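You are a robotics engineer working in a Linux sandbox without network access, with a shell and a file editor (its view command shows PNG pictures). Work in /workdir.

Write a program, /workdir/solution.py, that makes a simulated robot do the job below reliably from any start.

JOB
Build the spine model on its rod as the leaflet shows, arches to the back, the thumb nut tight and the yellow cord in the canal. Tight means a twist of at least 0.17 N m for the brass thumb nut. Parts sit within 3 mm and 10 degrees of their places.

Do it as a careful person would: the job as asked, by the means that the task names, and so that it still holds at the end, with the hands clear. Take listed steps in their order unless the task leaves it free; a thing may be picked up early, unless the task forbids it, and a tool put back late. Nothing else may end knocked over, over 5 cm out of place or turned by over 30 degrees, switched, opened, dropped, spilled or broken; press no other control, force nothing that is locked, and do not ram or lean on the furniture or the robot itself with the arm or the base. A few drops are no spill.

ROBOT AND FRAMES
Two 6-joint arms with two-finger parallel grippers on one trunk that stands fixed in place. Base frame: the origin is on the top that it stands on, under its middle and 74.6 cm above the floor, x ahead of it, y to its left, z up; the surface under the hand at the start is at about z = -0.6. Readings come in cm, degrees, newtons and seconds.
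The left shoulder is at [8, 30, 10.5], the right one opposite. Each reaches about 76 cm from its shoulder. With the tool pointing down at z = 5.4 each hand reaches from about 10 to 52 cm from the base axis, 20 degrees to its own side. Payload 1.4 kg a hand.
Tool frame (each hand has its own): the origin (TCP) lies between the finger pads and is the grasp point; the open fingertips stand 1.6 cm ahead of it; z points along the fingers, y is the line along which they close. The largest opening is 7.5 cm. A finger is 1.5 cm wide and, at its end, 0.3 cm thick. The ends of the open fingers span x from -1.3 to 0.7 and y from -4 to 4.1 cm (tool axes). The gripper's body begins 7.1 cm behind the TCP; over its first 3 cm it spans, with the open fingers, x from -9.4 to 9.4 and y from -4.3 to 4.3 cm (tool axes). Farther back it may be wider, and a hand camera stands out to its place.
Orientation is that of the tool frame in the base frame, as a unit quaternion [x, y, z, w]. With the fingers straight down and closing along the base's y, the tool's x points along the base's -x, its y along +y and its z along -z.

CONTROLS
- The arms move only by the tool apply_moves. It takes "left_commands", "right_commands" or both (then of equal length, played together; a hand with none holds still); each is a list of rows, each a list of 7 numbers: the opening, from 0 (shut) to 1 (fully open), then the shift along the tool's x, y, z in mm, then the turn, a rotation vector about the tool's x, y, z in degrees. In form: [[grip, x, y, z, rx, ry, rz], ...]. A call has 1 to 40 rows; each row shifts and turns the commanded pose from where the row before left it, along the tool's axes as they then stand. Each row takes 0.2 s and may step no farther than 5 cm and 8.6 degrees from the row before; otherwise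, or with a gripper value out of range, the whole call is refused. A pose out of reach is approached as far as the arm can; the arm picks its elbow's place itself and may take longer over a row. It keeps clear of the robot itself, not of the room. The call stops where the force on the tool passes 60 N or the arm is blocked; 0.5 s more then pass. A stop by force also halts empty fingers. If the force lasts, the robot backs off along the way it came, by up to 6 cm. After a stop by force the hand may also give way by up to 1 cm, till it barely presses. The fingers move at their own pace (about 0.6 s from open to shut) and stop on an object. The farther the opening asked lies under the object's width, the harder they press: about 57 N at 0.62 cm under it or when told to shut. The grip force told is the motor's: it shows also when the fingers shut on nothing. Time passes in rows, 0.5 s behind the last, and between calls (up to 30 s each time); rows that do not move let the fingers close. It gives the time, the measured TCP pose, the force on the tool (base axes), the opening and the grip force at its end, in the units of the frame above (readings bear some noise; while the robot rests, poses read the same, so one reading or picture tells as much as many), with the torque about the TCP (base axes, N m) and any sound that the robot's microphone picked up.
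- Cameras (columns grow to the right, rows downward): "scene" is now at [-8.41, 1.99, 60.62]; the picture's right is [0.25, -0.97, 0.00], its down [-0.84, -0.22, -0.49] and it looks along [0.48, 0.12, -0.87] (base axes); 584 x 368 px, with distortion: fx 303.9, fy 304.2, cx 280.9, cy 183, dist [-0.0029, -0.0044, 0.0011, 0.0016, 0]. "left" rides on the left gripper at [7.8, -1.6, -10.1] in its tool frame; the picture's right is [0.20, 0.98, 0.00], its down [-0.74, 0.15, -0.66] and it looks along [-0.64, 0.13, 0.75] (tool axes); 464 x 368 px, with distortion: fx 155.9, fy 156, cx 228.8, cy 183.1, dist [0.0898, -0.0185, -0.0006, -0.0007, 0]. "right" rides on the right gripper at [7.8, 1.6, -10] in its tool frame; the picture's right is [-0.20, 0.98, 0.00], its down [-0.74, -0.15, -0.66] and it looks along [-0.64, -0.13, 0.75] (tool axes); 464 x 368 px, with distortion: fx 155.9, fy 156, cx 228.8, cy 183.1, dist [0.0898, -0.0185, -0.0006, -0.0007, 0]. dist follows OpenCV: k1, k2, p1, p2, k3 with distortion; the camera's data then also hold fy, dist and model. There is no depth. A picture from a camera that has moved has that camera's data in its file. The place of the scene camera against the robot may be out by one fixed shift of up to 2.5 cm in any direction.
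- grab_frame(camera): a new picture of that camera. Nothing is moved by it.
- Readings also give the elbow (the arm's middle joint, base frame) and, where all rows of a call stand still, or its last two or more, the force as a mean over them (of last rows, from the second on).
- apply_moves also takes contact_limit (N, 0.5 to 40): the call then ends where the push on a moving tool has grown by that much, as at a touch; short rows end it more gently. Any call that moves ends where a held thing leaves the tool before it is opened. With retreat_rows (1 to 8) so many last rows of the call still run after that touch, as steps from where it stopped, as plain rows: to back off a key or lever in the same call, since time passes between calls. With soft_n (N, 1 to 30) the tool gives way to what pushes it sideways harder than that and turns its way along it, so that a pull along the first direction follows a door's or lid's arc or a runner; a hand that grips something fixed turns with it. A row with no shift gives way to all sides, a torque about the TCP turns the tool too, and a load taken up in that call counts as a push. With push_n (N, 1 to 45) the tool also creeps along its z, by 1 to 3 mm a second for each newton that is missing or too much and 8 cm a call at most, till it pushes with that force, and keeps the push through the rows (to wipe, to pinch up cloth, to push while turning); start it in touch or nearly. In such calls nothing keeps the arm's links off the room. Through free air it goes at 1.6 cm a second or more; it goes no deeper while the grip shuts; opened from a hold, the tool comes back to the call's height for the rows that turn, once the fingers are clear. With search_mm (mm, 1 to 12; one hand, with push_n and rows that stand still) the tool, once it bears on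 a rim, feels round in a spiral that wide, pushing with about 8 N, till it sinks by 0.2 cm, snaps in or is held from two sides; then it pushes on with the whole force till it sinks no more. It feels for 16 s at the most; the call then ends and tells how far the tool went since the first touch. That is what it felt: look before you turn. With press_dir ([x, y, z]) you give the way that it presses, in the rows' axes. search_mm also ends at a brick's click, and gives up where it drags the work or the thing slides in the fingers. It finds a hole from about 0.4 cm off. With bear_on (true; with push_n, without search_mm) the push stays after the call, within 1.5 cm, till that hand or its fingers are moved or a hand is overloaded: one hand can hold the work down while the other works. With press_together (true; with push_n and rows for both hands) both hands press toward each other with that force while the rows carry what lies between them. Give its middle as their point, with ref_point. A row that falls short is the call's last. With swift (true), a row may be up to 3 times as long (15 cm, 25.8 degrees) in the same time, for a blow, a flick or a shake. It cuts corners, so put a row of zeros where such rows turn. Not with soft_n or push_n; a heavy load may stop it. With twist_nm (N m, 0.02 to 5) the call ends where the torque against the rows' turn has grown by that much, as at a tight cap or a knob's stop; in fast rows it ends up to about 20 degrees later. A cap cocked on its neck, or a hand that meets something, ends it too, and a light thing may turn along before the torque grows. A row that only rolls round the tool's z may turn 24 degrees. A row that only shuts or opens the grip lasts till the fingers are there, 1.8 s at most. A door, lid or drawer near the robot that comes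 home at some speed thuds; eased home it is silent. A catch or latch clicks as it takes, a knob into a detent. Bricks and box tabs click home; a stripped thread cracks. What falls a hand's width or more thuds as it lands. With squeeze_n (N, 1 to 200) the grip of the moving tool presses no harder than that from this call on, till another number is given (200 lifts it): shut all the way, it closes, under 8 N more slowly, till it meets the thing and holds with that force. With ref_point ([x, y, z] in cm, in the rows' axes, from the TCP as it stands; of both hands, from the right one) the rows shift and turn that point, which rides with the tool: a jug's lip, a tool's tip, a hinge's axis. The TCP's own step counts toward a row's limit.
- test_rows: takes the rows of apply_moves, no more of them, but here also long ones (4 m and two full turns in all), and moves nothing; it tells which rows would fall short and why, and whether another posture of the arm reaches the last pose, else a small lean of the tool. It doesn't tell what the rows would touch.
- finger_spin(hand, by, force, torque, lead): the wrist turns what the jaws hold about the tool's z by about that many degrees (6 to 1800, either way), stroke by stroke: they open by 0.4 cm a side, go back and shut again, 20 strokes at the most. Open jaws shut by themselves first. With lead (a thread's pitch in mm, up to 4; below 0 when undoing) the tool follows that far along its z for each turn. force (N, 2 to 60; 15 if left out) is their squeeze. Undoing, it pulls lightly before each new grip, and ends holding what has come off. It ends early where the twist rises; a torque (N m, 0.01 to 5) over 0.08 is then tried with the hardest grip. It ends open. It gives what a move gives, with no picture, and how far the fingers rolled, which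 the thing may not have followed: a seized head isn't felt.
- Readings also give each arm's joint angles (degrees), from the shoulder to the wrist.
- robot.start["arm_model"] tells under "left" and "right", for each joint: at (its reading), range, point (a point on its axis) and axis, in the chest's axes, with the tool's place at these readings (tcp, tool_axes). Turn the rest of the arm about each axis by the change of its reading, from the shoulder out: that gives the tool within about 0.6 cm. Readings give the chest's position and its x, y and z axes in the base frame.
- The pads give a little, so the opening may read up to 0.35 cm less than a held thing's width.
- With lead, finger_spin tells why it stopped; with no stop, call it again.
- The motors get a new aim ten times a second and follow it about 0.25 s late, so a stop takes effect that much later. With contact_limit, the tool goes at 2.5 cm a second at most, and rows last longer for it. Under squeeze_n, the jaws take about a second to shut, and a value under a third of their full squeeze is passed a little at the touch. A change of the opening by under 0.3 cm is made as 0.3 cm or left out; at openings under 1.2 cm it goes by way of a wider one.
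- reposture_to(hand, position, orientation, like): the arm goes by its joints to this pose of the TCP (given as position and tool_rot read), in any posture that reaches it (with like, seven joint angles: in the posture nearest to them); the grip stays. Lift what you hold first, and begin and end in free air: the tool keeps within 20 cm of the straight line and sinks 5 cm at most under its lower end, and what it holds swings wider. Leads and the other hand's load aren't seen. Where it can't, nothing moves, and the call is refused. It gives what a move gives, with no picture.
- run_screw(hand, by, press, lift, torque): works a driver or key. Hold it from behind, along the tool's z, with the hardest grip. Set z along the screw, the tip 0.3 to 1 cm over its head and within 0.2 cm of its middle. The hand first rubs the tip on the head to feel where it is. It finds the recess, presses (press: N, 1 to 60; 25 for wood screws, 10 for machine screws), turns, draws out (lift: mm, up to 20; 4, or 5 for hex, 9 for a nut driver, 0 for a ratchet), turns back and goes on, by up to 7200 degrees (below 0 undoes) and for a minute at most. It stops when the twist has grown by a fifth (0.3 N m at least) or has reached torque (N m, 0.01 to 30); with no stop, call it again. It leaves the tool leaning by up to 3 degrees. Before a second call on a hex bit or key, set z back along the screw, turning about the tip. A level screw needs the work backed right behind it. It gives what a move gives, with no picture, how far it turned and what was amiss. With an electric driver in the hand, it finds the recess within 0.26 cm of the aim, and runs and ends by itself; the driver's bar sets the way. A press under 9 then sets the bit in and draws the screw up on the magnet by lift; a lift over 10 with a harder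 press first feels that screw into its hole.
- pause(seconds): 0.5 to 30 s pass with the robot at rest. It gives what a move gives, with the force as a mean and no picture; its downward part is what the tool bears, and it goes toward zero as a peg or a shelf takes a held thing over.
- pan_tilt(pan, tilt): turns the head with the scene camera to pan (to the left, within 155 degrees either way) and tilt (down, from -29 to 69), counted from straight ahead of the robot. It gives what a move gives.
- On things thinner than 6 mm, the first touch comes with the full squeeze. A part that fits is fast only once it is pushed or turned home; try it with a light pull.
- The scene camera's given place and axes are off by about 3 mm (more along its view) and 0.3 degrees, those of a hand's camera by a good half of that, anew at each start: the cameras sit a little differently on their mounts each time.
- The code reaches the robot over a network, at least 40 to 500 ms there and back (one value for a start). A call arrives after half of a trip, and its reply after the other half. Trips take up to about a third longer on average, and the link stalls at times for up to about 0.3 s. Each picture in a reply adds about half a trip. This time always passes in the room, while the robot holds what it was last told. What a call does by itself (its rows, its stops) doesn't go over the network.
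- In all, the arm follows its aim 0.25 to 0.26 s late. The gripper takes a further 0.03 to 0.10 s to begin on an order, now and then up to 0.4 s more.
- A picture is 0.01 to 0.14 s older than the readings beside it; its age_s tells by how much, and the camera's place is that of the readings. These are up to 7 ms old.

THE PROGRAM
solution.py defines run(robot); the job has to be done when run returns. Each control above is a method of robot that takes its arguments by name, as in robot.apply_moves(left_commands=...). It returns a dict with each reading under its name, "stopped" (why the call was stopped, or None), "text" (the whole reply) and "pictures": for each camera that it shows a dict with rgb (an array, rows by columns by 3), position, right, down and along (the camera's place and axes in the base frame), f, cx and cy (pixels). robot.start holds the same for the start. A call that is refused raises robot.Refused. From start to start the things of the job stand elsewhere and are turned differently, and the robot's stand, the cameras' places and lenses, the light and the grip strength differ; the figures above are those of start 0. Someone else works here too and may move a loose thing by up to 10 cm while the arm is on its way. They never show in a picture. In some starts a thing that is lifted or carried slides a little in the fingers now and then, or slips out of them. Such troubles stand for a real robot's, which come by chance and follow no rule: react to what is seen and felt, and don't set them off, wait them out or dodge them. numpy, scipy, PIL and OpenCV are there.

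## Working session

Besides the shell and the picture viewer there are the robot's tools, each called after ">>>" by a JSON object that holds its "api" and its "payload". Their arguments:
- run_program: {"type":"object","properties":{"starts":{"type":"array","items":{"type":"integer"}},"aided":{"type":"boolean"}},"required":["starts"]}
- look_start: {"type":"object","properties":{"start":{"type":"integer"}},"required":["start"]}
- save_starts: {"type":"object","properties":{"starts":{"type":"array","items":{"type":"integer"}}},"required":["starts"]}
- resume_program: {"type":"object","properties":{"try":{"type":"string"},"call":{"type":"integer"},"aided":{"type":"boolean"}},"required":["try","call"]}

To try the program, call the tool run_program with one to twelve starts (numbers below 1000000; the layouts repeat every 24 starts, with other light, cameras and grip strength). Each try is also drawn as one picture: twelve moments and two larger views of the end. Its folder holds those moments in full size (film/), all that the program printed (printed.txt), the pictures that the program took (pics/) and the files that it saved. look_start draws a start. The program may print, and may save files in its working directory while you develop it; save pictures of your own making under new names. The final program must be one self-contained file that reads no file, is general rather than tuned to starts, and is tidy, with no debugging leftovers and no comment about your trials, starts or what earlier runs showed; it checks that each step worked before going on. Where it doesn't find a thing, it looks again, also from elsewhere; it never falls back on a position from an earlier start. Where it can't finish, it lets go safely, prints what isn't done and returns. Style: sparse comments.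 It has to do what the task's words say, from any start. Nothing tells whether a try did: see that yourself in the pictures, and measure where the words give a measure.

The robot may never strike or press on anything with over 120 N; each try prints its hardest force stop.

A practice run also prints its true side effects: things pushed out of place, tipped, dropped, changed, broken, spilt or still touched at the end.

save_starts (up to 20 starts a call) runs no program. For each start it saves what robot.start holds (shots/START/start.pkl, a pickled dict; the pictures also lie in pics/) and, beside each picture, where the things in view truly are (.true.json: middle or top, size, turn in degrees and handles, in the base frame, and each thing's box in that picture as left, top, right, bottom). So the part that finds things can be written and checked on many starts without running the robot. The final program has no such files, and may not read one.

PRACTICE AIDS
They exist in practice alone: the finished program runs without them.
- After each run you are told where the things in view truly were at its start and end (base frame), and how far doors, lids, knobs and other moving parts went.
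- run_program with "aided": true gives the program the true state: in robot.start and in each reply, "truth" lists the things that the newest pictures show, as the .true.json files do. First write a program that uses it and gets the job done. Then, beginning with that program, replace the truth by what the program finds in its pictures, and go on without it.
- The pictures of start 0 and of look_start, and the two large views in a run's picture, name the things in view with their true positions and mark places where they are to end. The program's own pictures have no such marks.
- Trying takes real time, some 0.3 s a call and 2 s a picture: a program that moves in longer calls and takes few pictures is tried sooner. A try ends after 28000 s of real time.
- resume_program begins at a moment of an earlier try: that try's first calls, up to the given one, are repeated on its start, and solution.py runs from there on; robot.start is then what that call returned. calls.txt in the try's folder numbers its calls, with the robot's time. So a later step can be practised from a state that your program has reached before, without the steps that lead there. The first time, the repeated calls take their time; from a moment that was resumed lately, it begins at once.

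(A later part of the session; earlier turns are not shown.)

```bash
cd /workdir && wc -l src/*.py && cat mk.sh mock.sh
```

```text
  192 src/a_geom.py
  132 src/b_space.py
  144 src/c_calib.py
  138 src/d_arm.py
  141 src/e_shapes.py
  187 src/f_vision.py
  190 src/g_world.py
  209 src/h_rig.py
  272 src/i_plan.py
  294 src/j_job.py
 1899 total
#!/bin/sh
cd /workdir; cat src/[a-w]_*.py "$@" > solution.py; python3 -c "import ast;ast.parse(open('solution.py').read())"
export OMP_NUM_THREADS=1 OPENBLAS_NUM_THREADS=1
python3 tools/mock.py 0 1 2 3 4 5 6 7 8 9 10 11 > /tmp/m1.txt 2>&1 &  python3 tools/mock.py 12 13 14 15 16 17 18 19 20 21 22 23 > /tmp/m2.txt 2>&1; wait
cat /tmp/m1.txt /tmp/m2.txt | python3 -c "
import sys,re
for l in sys.stdin:
    w=l.split();print(w[0]+w[1],*re.findall(r'<<.*?>>|\w+-?\d+\*\d+|rod[0-4]',l),end='; ') if w[0].isdigit() else print(l,end='')"
```

```bash
cd /workdir && cat src/a_geom.py src/b_space.py src/d_arm.py
```

```text
import itertools

import cv2
import numpy as np
from scipy import fft, ndimage
from scipy.optimize import linear_sum_assignment
from scipy.spatial.transform import Rotation

UP = np.array([0.0, 0.0, 1.0])
JOINTS = [0, 1, 3, 4, 5, 6]


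def norm(v):
    return np.linalg.norm(v, axis=-1)


def unit(v):
    return v / norm(v)[..., None]


def wrap(angle, period=360.0):
    return (angle + period / 2) % period - period / 2


def vec(x, y, z):
    return np.stack(np.broadcast_arrays(x, y, z), -1).astype(float)


def heading(angle):
    return vec(np.cos(np.radians(angle)), np.sin(np.radians(angle)), 0)


def bearing(v):
    return np.degrees(np.arctan2(v[..., 1], v[..., 0]))


def apply(rot, v):
    return (rot @ np.asarray(v, float)[..., None])[..., 0]


def turn(axis, angle):
    a = np.radians(angle)
    i, j = (axis + 1) % 3, (axis + 2) % 3
    rot = np.zeros(np.shape(a) + (3, 3))
    rot[..., axis, axis] = 1
    rot[..., i, i] = rot[..., j, j] = np.cos(a)
    rot[..., j, i] = np.sin(a)
    rot[..., i, j] = -np.sin(a)
    return rot


def from_rotvec(degrees):
    return Rotation.from_rotvec(degrees, degrees=True).as_matrix()


def to_rotvec(rot):
    return Rotation.from_matrix(rot).as_rotvec(degrees=True)


def attitude(yaw, tilt):
    """Tool axes with the fingers raised by tilt from straight down toward the heading yaw."""
    return turn(2, yaw) @ turn(1, 180.0 - np.asarray(tilt))


class Chain:
    """Kinematics of one arm, as read from the motors and as calibrated by its camera."""

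    # base turn, base shift, joint offsets, sag, play of the first joint, camera turn, camera shift
    SPREAD = np.array([1, 1.5, 1, 1, .7, .7, 1, 1, 2.5, 2, 2, .1, .15, .3, .5, .1,
                       .2, .2, .2, .15, .15, .15])

    def __init__(self, start, side):
        model = start["arm_model"][side]
        points = np.array(model["point"])[JOINTS] + start["chest position"]
        axes = np.array(model["axis"])[JOINTS]
        at = np.array(model["at"])[JOINTS]
        self.low, self.high = np.array(model["range"])[JOINTS].T
        self.mirror = -np.sign(axes[0, 2])
        self.base = vec(*points[0, :2], points[1, 2])
        fore = points[3] - points[2]
        self.crank = at[1] + at[2] - np.degrees(np.arccos(unit(fore)[2]))
        self.links = norm(np.array([points[1] - self.base, points[2] - points[1], fore,
                                    np.cross(points[4] - points[3], axes[4])]))
        self.hand = np.zeros(3)
        wrist, rot = self.nominal(at)
        self.hand = rot.T @ (np.add(model["tcp"], start["chest position"]) - wrist)
        self.cal = np.zeros(len(self.SPREAD))

    def skeleton(self, q):
        """Shoulder, elbow and both wrist points, and the tool's axes."""
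        yaw = -self.mirror * q[..., 0]
        pitch = np.cumsum(q[..., 1:4], -1) - [0, self.crank, 0]
        out = heading(yaw)[..., None, :]
        a = np.radians(np.concatenate([np.full_like(q[..., :1], 90), pitch], -1))[..., None]
        points = self.base + np.cumsum(self.links[:, None] * (np.sin(a) * out + np.cos(a) * UP), -2)
        rot = (turn(2, yaw) @ turn(1, pitch[..., 2]) @ turn(0, self.mirror * (90 - q[..., 4]))
               @ turn(2, -self.mirror * q[..., 5]))
        return points, rot

    def nominal(self, q):
        points, rot = self.skeleton(q)
        return points[..., 3, :] + apply(rot, self.hand), rot

    def nominal_joints(self, p, rot):
        wrist = p - apply(rot, self.hand) - self.base
        yaw = bearing(wrist)
        local = turn(2, -yaw) @ rot
        pitch = np.degrees(np.arctan2(local[..., 0, 2], local[..., 2, 2])) % 360
        local = turn(1, -pitch) @ local
        swing = np.degrees(np.arctan2(-local[..., 1, 2], local[..., 2, 2]))
        roll = np.degrees(np.arctan2(-local[..., 0, 1], local[..., 0, 0]))
        offset, upper, fore, drop = self.links
        r = norm(wrist[..., :2]) - offset - drop * np.sin(np.radians(pitch))
        z = wrist[..., 2] - drop * np.cos(np.radians(pitch))
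        bend = np.arccos(np.clip((r * r + z * z - upper ** 2 - fore ** 2) / (2 * upper * fore), -1, 1))
        q2 = np.degrees(np.arctan2(r, z) - np.arctan2(fore * np.sin(bend), upper + fore * np.cos(bend)))
        q3 = np.degrees(bend) + self.crank
        m = self.mirror
        return np.stack([-m * yaw, q2, q3, pitch - q2 - q3, 90 - m * swing, -m * roll], -1)

    def joint_error(self, q, cal):
        points, rot = self.skeleton(q)
        yaw = -self.mirror * q[..., 0]
        reach = np.sum((points - self.base) * heading(yaw)[..., None, :], -1)
        levers = np.diff(reach, axis=-1) * [0.33, 0.22, 0.13]
        levers[..., 2] += 0.9 * np.sum(rot[..., 2] * heading(yaw), -1)
        error = np.zeros(q.shape)
        error[..., 1:] = cal[6:11]
        error[..., 1:4] += cal[11:14] * (np.cumsum(levers[..., ::-1], -1)[..., ::-1] - [6, 5, 0])
        error[..., 4] += cal[14] * self.mirror * np.sum(rot[..., 2] * heading(yaw + 90), -1)
        return error

    def pose(self, q, play=0.0, cal=None):
        cal = self.cal if cal is None else cal
        true = q + self.joint_error(q, cal)
        true[..., 0] += cal[15] * play
        p, rot = self.nominal(true)
        lean = from_rotvec(cal[:3])
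        return apply(lean, p - self.base) + self.base + cal[3:6], lean @ rot

    def joints(self, p, rot):
        lean = from_rotvec(-self.cal[:3])
        true = self.nominal_joints(apply(lean, p - self.base - self.cal[3:6]) + self.base, lean @ rot)
        return true - self.joint_error(true - self.joint_error(true, self.cal), self.cal)

    def room(self, q):
        """Degrees left to the nearest joint limit, the stretched elbow or the wrist over the base."""
        limits = np.minimum(q - self.low, self.high - q).min(-1)
        wrist = np.sum((self.skeleton(q)[0][..., 3, :] - self.base) * heading(-self.mirror * q[..., 0]), -1)
        return np.min([limits, (q[..., 2] - self.crank - 12) / 2, 3 * (wrist - 4), 72 - abs(q[..., 4] - 90)], 0)

    def raised(self, q, heights):
        """Postures straight above q or, at the edge of the reach, lifted by the shoulder alone."""
        p, rot = self.pose(q)
        if self.room(self.joints(p + 5 * UP, rot)) > 2:
            return self.joints(p + np.outer(heights, UP), rot)
        return q - np.outer(np.degrees(heights) / norm(p - self.base), np.eye(6)[1])


class Camera:
    """A pinhole camera with lens distortion at a pose."""

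    def __init__(self, picture):
        self.rgb = picture["rgb"]
        self.matrix = np.array([[picture["f"], 0, picture["cx"]],
                                [0, picture.get("fy", picture["f"]), picture["cy"]], [0, 0, 1.0]])
        self.dist = np.array(picture.get("dist", np.zeros(5)), float)
        self.p = np.array(picture["position"], float)
        self.rot = Rotation.from_matrix(np.array([picture[k] for k in ("right", "down", "along")]).T).as_matrix()

    def project(self, points):
        local = (points - self.p) @ self.rot
        depth = np.maximum(local[..., 2], 0.1)
        x, y = local[..., 0] / depth, local[..., 1] / depth
        far = np.maximum(np.hypot(x, y) / 2, 1)
        x, y = x / far, y / far
        k1, k2, p1, p2 = self.dist[:4]
        r = x * x + y * y
        gain = 1 + k1 * r + k2 * r * r
        xy = np.stack([x * gain + 2 * p1 * x * y + p2 * (r + 2 * x * x),
                       y * gain + 2 * p2 * x * y + p1 * (r + 2 * y * y)], -1)
        return xy * np.minimum(far, 5)[..., None] * np.diag(self.matrix)[:2] + self.matrix[:2, 2]

    def rays(self, pixels):
        """Unit rays in the camera's own axes."""
        xy = cv2.undistortPointsIter(np.array(pixels, float).reshape(-1, 1, 2), self.matrix, self.dist,
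                                     None, None, (cv2.TERM_CRITERIA_COUNT, 20, 0))[:, 0]
        return unit(vec(*xy.T, 1))

    def on_plane(self, pixels, z):
        rays = self.rays(pixels) @ self.rot.T
        return self.p + rays * ((z - self.p[2]) / np.minimum(rays[:, 2:], -1e-3))


class Trouble(Exception):
    """A step did not go as planned; the caller may look again and retry."""


class Knock(Trouble):
    """The arm has met something hard."""


def block(centre, top, yaw=0.0, half=(0.0, 0.0), radius=0.0):
    """An upright obstacle: a rectangle with rounded corners that rises to top."""
    return [centre[0], centre[1], yaw, half[0], half[1], radius, top]


def block_distance(points, blocks):
    x, y, yaw, a, b, radius, top = np.array(blocks, np.float32).T
    points = points.astype(np.float32)
    dx, dy = points[..., :1] - x, points[..., 1:2] - y
    c, s = np.cos(np.radians(yaw)), np.sin(np.radians(yaw))
    u, v = np.maximum(abs(c * dx + s * dy) - a, 0), np.maximum(abs(c * dy - s * dx) - b, 0)
    side, above = np.sqrt(u * u + v * v) - radius, points[..., 2:] - top
    outside = np.sqrt(np.maximum(side, 0) ** 2 + np.maximum(above, 0) ** 2)
    return (outside + np.minimum(np.maximum(side, above), 0)).min(-1)


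def frame_blocks(chain, pole=75.0, pedestal=7.0):
    frame = [block((0, 0), 3.5, radius=5.8), block((-2, 0), pole, half=(2, 0), radius=4.0)]
    for foot in (chain.base, chain.base * [1, -1, 1]):
        frame += [block(foot, 16.0, radius=pedestal), block(foot, 2.6, half=(3.8, 10.2), radius=0.6)]
    return frame


def frame_gap(chain, centres, radii):
    """The gap from balls to the robot's frame; the nook under a shoulder counts as a tight fit."""
    wide, slim = (block_distance(centres, frame_blocks(chain, pedestal=radius)) for radius in (7.0, 4.8))
    shoulder = norm(np.where([0, 1, 0], abs(centres), centres) - abs(chain.base) - UP) - 7.2
    return np.maximum(wide - radii, np.minimum(np.minimum(slim, shoulder) - radii, 0.2)).min(-1)


def finger_balls(opening):
    half = opening / 2
    shape = [(0.0, 0.0, 1.0, 0.7), (-0.3, 0.3, 0.0, 0.9), (-1.0, 0.5, -1.0, 1.1),
             (-0.8, 0.9, -3.0, 1.3), (-3.0, 0.9, -3.0, 1.4),
             (-1.0, 1.2, -5.5, 1.7), (-4.2, 1.2, -5.5, 1.8), (-7.5, 1.2, -6.6, 1.7)]
    return np.array([(x, s * (half + y), z, r) for x, y, z, r in shape for s in (-1, 1)])


def hand_balls(mirror):
    rails = [(x, y, -8.4, 1.8) for x in (-1.2, -4.4, -7.7) for y in (-3, 0, 3)]
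    motor = [(-4.4, 0, -11.5, 3.2), (-4.4, 0, -16.0, 3.5)]
    camera = [(x, -mirror * y, -11.2, r) for x, y, r in ((0.5, 0.7, 0.9), (3, 1.0, 0.9), (5.5, 1.3, 0.9))]
    return np.array(rails + motor + camera + [(8.5, -mirror * 1.75, -11.0, 1.75)])


class Body:
    """An arm as a set of balls, the hand's first."""

    ARM_RADII = np.array([3.8, 4.6, 3.8, 3.5, 3.5, 4.5, 5.5, 4.2, 3.8, 3.8])

    def __init__(self, chain, opening, load=None):
        self.chain = chain
        self.load = np.zeros((0, 4)) if load is None else load
        self.tool = np.vstack([self.load, finger_balls(opening), hand_balls(chain.mirror)])
        self.radii = np.r_[self.tool[:, 3], self.ARM_RADII]

    def centres(self, q):
        p, rot = self.chain.pose(q)
        hand = p[..., None, :] + self.tool[:, :3] @ np.swapaxes(rot, -1, -2)
        shoulder, elbow, knuckle, wrist = np.moveaxis(self.chain.skeleton(q)[0], -2, 0)
        across = heading(90 - self.chain.mirror * q[..., 0])
        motor = wrist + 6.0 * np.cross(unit(wrist - knuckle), across)
        arm = ([motor] + [knuckle + t * (elbow - knuckle) for t in np.linspace(0, 1, 6)]
               + [elbow + t * (shoulder - elbow) for t in (0.25, 0.5, 0.75)])
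        return np.concatenate([hand, np.stack(arm, -2)], -2)

    def clearance(self, q, blocks, others=None):
        """The least gap to the table, the blocks, the robot's own frame and the other arm."""
        c, r, n = self.centres(q), self.radii, len(self.tool)
        free = block_distance(c, blocks) - r
        free[..., n + 1:] -= np.clip(free[..., n + 1:] - 0.1, 0, 1.5)
        gaps = [free.min(-1), (c[..., 2] - r)[..., len(self.load) + 6:].min(-1)]
        gaps.append(frame_gap(self.chain, c[..., :-3, :], r[:-3]))
        gaps.append((norm(c[..., :n, None, :] - c[..., None, -6:, :]) - r[:n, None] - r[-6:]).min((-1, -2)) - 0.5)
        if others is not None:
            gaps.append((norm(c[..., ::2, None, :] - others[:, :3]) - r[::2, None] - others[:, 3]).min((-1, -2)) - 4)
        return np.where(self.chain.room(q) > 1, np.min(gaps, 0), -9)

    def height(self, q):
        return (self.centres(q)[..., 2] - self.radii).min(-1)


def between(a, b, step=2.0):
    return np.linspace(a, b, int(abs(b - a).max() / step) + 2)[1:]


def route(chain, start, goal, free):
    """Corners of a free path in joint space, from two trees that grow toward each other."""
    rng = np.random.default_rng(0)
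    weight = np.array([1, 1, 1, 0.6, 0.4, 0.3])

    def grow(tree, target):
        branch = min(tree, key=lambda b: norm((b[-1] - target) * weight))
        steps = between(branch[-1], target)
        good = np.cumprod(free(steps)).sum()
        reached = good == len(steps)
        if reached or good > 2:
            tree.append(branch + [steps[-1 if reached else good * 2 // 3]])
        return reached

    trees = [[start]], [[goal]]
    if grow(trees[0], goal):
        return [goal]
    for i in range(600):
        target = start + rng.uniform() * (goal - start) + rng.normal(0, rng.uniform(5, 45), 6)
        if i % 6 < 2:
            p, rot = chain.pose((start, goal)[i % 2])
            target = chain.joints(p + rng.uniform([-7, -7, 0], [7, 7, 14]), rot)
        grow(trees[i % 2], target)
        if grow(trees[1 - i % 2], trees[i % 2][-1][-1]):
            break
    else:
        return None
    corners = trees[0][-1] + trees[1][-1][-2::-1]
    for _ in range(2):
        points = np.vstack([corners[0]] + [between(a, b, 12) for a, b in zip(corners, corners[1:])])
        kept = [0]
        while kept[-1] < len(points) - 1:
            ahead = range(len(points) - 1, kept[-1] + 1, -1)
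            kept.append(next((k for k in ahead if free(between(points[kept[-1]], points[k])).all()), kept[-1] + 1))
        corners = list(points[kept[::-1]])
    return corners[1:]


def straight(start, end, step=1.5, angle=4.0):
    """Poses along a straight move, without the first."""
    shift, twist = end[0] - start[0], to_rotvec(end[1] @ start[1].T)
    t = np.linspace(0, 1, int(max(norm(shift) / step, norm(twist) / angle)) + 2)[1:, None]
    return start[0] + t * shift, from_rotvec(t * twist) @ start[1]


class Arm:
    """Drives one arm along joint paths and makes up for the friction in its joints."""

    FRICTION = np.array([0.2, 0.42, 0.4, 0.42, 0.3, 0.36])
    STIFFNESS = np.array([80, 80, 80, 10, 10, 10])
    SPAN = 7.5

    def __init__(self, robot, side):
        self.robot, self.side = robot, side
        self.chain = Chain(robot.start, side)
        self.q, self.play, self.grip, self.lost = None, 0.0, 1.0, False
        self.read(robot.start)
        self.aim = self.goal = self.q
        self.bias, self.middle = np.zeros(3), np.zeros(3)

    def read(self, reply):
        q = np.array(reply[self.side + "_joint angles"], float)[JOINTS]
        p = self.chain.nominal(q + np.eye(7, 6, -1) * 0.1)[0]
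        slope = (p[1:] - p[0]) * 10
        q += slope @ np.linalg.solve(slope.T @ slope + 0.12 * np.eye(3), reply[self.side + "_position"] - p[0])
        if self.q is not None:
            self.play = np.clip(self.play + (q[0] - self.q[0]) / 0.12, -1, 1)
        self.q, self.reply = q, reply
        self.lost |= "left the tool" in (reply.get("stopped") or "")
        self.opening = reply[self.side + "_opening"]

    def pose(self):
        return self.chain.pose(self.q, self.play)

    def target(self):
        return self.chain.pose(self.goal)

    def sync(self):
        """Make the robot's commanded pose the one that the arm stands in."""
        self.aim = self.goal = self.q
        p, rot = self.chain.nominal(self.q)
        try:
            self.read(self.robot.reposture_to(hand=self.side, position=p.tolist(),
                                              orientation=Rotation.from_matrix(rot).as_quat().tolist()))
        except self.robot.Refused:
            pass

    def rows(self, path):
        p, rot = self.chain.nominal(np.vstack([self.aim, path]))
        back = np.swapaxes(rot[:-1], 1, 2)
        return np.c_[np.full(len(back), self.grip), 10 * apply(back, np.diff(p, axis=0)), to_rotvec(back @ rot[1:])]

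    def send(self, path, **options):
        rows = self.rows(path)
        pieces = np.maximum(norm(rows[:, 1:4]) / 48, norm(rows[:, 4:]) / 8.3).astype(int) + 1
        path = np.vstack([np.linspace(a, b, n + 1)[1:] for a, b, n in zip([self.aim, *path], path, pieces)])
        for first in range(0, len(path), 40):
            part = path[first:first + 40]
            self.read(self.robot.apply_moves(**{self.side + "_commands": self.rows(part).tolist()}, **options))
            self.aim = part[-1]
            short = any(words in self.reply["text"] for words in ("out of reach", "would meet"))
            if short or self.reply["stopped"]:
                why = self.reply["stopped"] or "fell short"
                self.sync()
                raise (Knock if "force" in why or "blocked" in why else Trouble)(f"the {self.side} arm stopped: {why}")

    def follow(self, path, **options):
        lead = self.FRICTION * np.clip(np.diff(np.vstack([self.q, path]), axis=0) / 0.1, -1, 1)
        self.goal = path[-1]
        self.send(path + lead, **options)

    def line(self, p, rot=None, step=1.5, **options):
        start = self.target()
        path = self.chain.joints(*straight(start, (p, start[1] if rot is None else rot), step))
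        if self.chain.room(path).min() < 0:
            raise Trouble("out of the arm's reach")
        self.follow(path, **options)

    def sweep(self, corners):
        """The postures, one for each row, from where the arm is through these corners."""
        path = [self.goal]
        for corner in corners:
            p, rot = self.chain.nominal(np.linspace(path[-1], corner, 21))
            turns = to_rotvec(rot[1:] @ np.swapaxes(rot[:-1], 1, 2))
            count = 20 * max(norm(np.diff(p, axis=0)).max() / 4.2, norm(turns).max() / 7.5)
            path += list(np.linspace(path[-1], corner, int(count) + 2)[1:])

    def shift(self, by, step=1.5):
        self.line(self.target()[0] + by, step=step)

    def lower(self, q):
        """Come down into a posture, with a stop just above it to take out the error."""
        path = self.chain.raised(q, [3.0, 1.8, 1.0, 0.4, 0.0])
        self.follow(path[:3])
        self.follow(path[3:] + np.clip(path[2] - self.q, -1.2, 1.2))
        for _ in range(3):
            high = self.pose()[0][2] - self.chain.pose(q)[0][2]
            if high > 0.12:
                self.follow(self.chain.raised(self.goal, [-min(high, 0.4)]))

    def rise(self, height):
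        self.follow(self.chain.raised(self.goal, height * np.array([0.15, 0.4, 0.7, 1.0])))

    def hover(self, point, rot, offset, tolerance):
        """Bring the tool's point offset onto point, repeating one approach from above till it lands well."""
        for _ in range(5):
            path = self.chain.joints(point - rot @ offset + self.bias + np.outer([1.5, 0.8, 0.3, 0], UP), rot)
            path[0] -= [0.5, 0, 0, 0, 0.8, 0.8]
            self.follow(path)
            error = point - self.carried(offset)
            self.bias = np.clip(self.bias + 0.8 * error, -0.7, 0.7)
            if norm(error * [1, 1, 0.4]) < tolerance:
                break

    def bear(self, q, point, force, torque):
        """Go to a posture while the hand, held fast, exerts this force at point and this torque."""
        p, rot = self.chain.pose(q + np.eye(7, 6, -1))
        axes = to_rotvec(rot[1:] @ rot[0].T)
        levers = (np.degrees(p[1:] - p[0]) + np.cross(axes, point - p[0])) / 100
        self.follow([q + np.degrees((levers @ force + axes @ torque) / self.STIFFNESS)])
        self.goal = q

    def carried(self, offset):
        p, rot = self.pose()
        return p + rot @ offset

    def jaws(self, width, **options):
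        self.grip, self.lost = min(width / self.SPAN, 1.0), False
        self.send(self.aim[None], **options)

    def view(self):
        picture = self.robot.grab_frame(camera=self.side)["pictures"][self.side]
        return View(picture, self.chain, self.q, self.play, self.opening)
```

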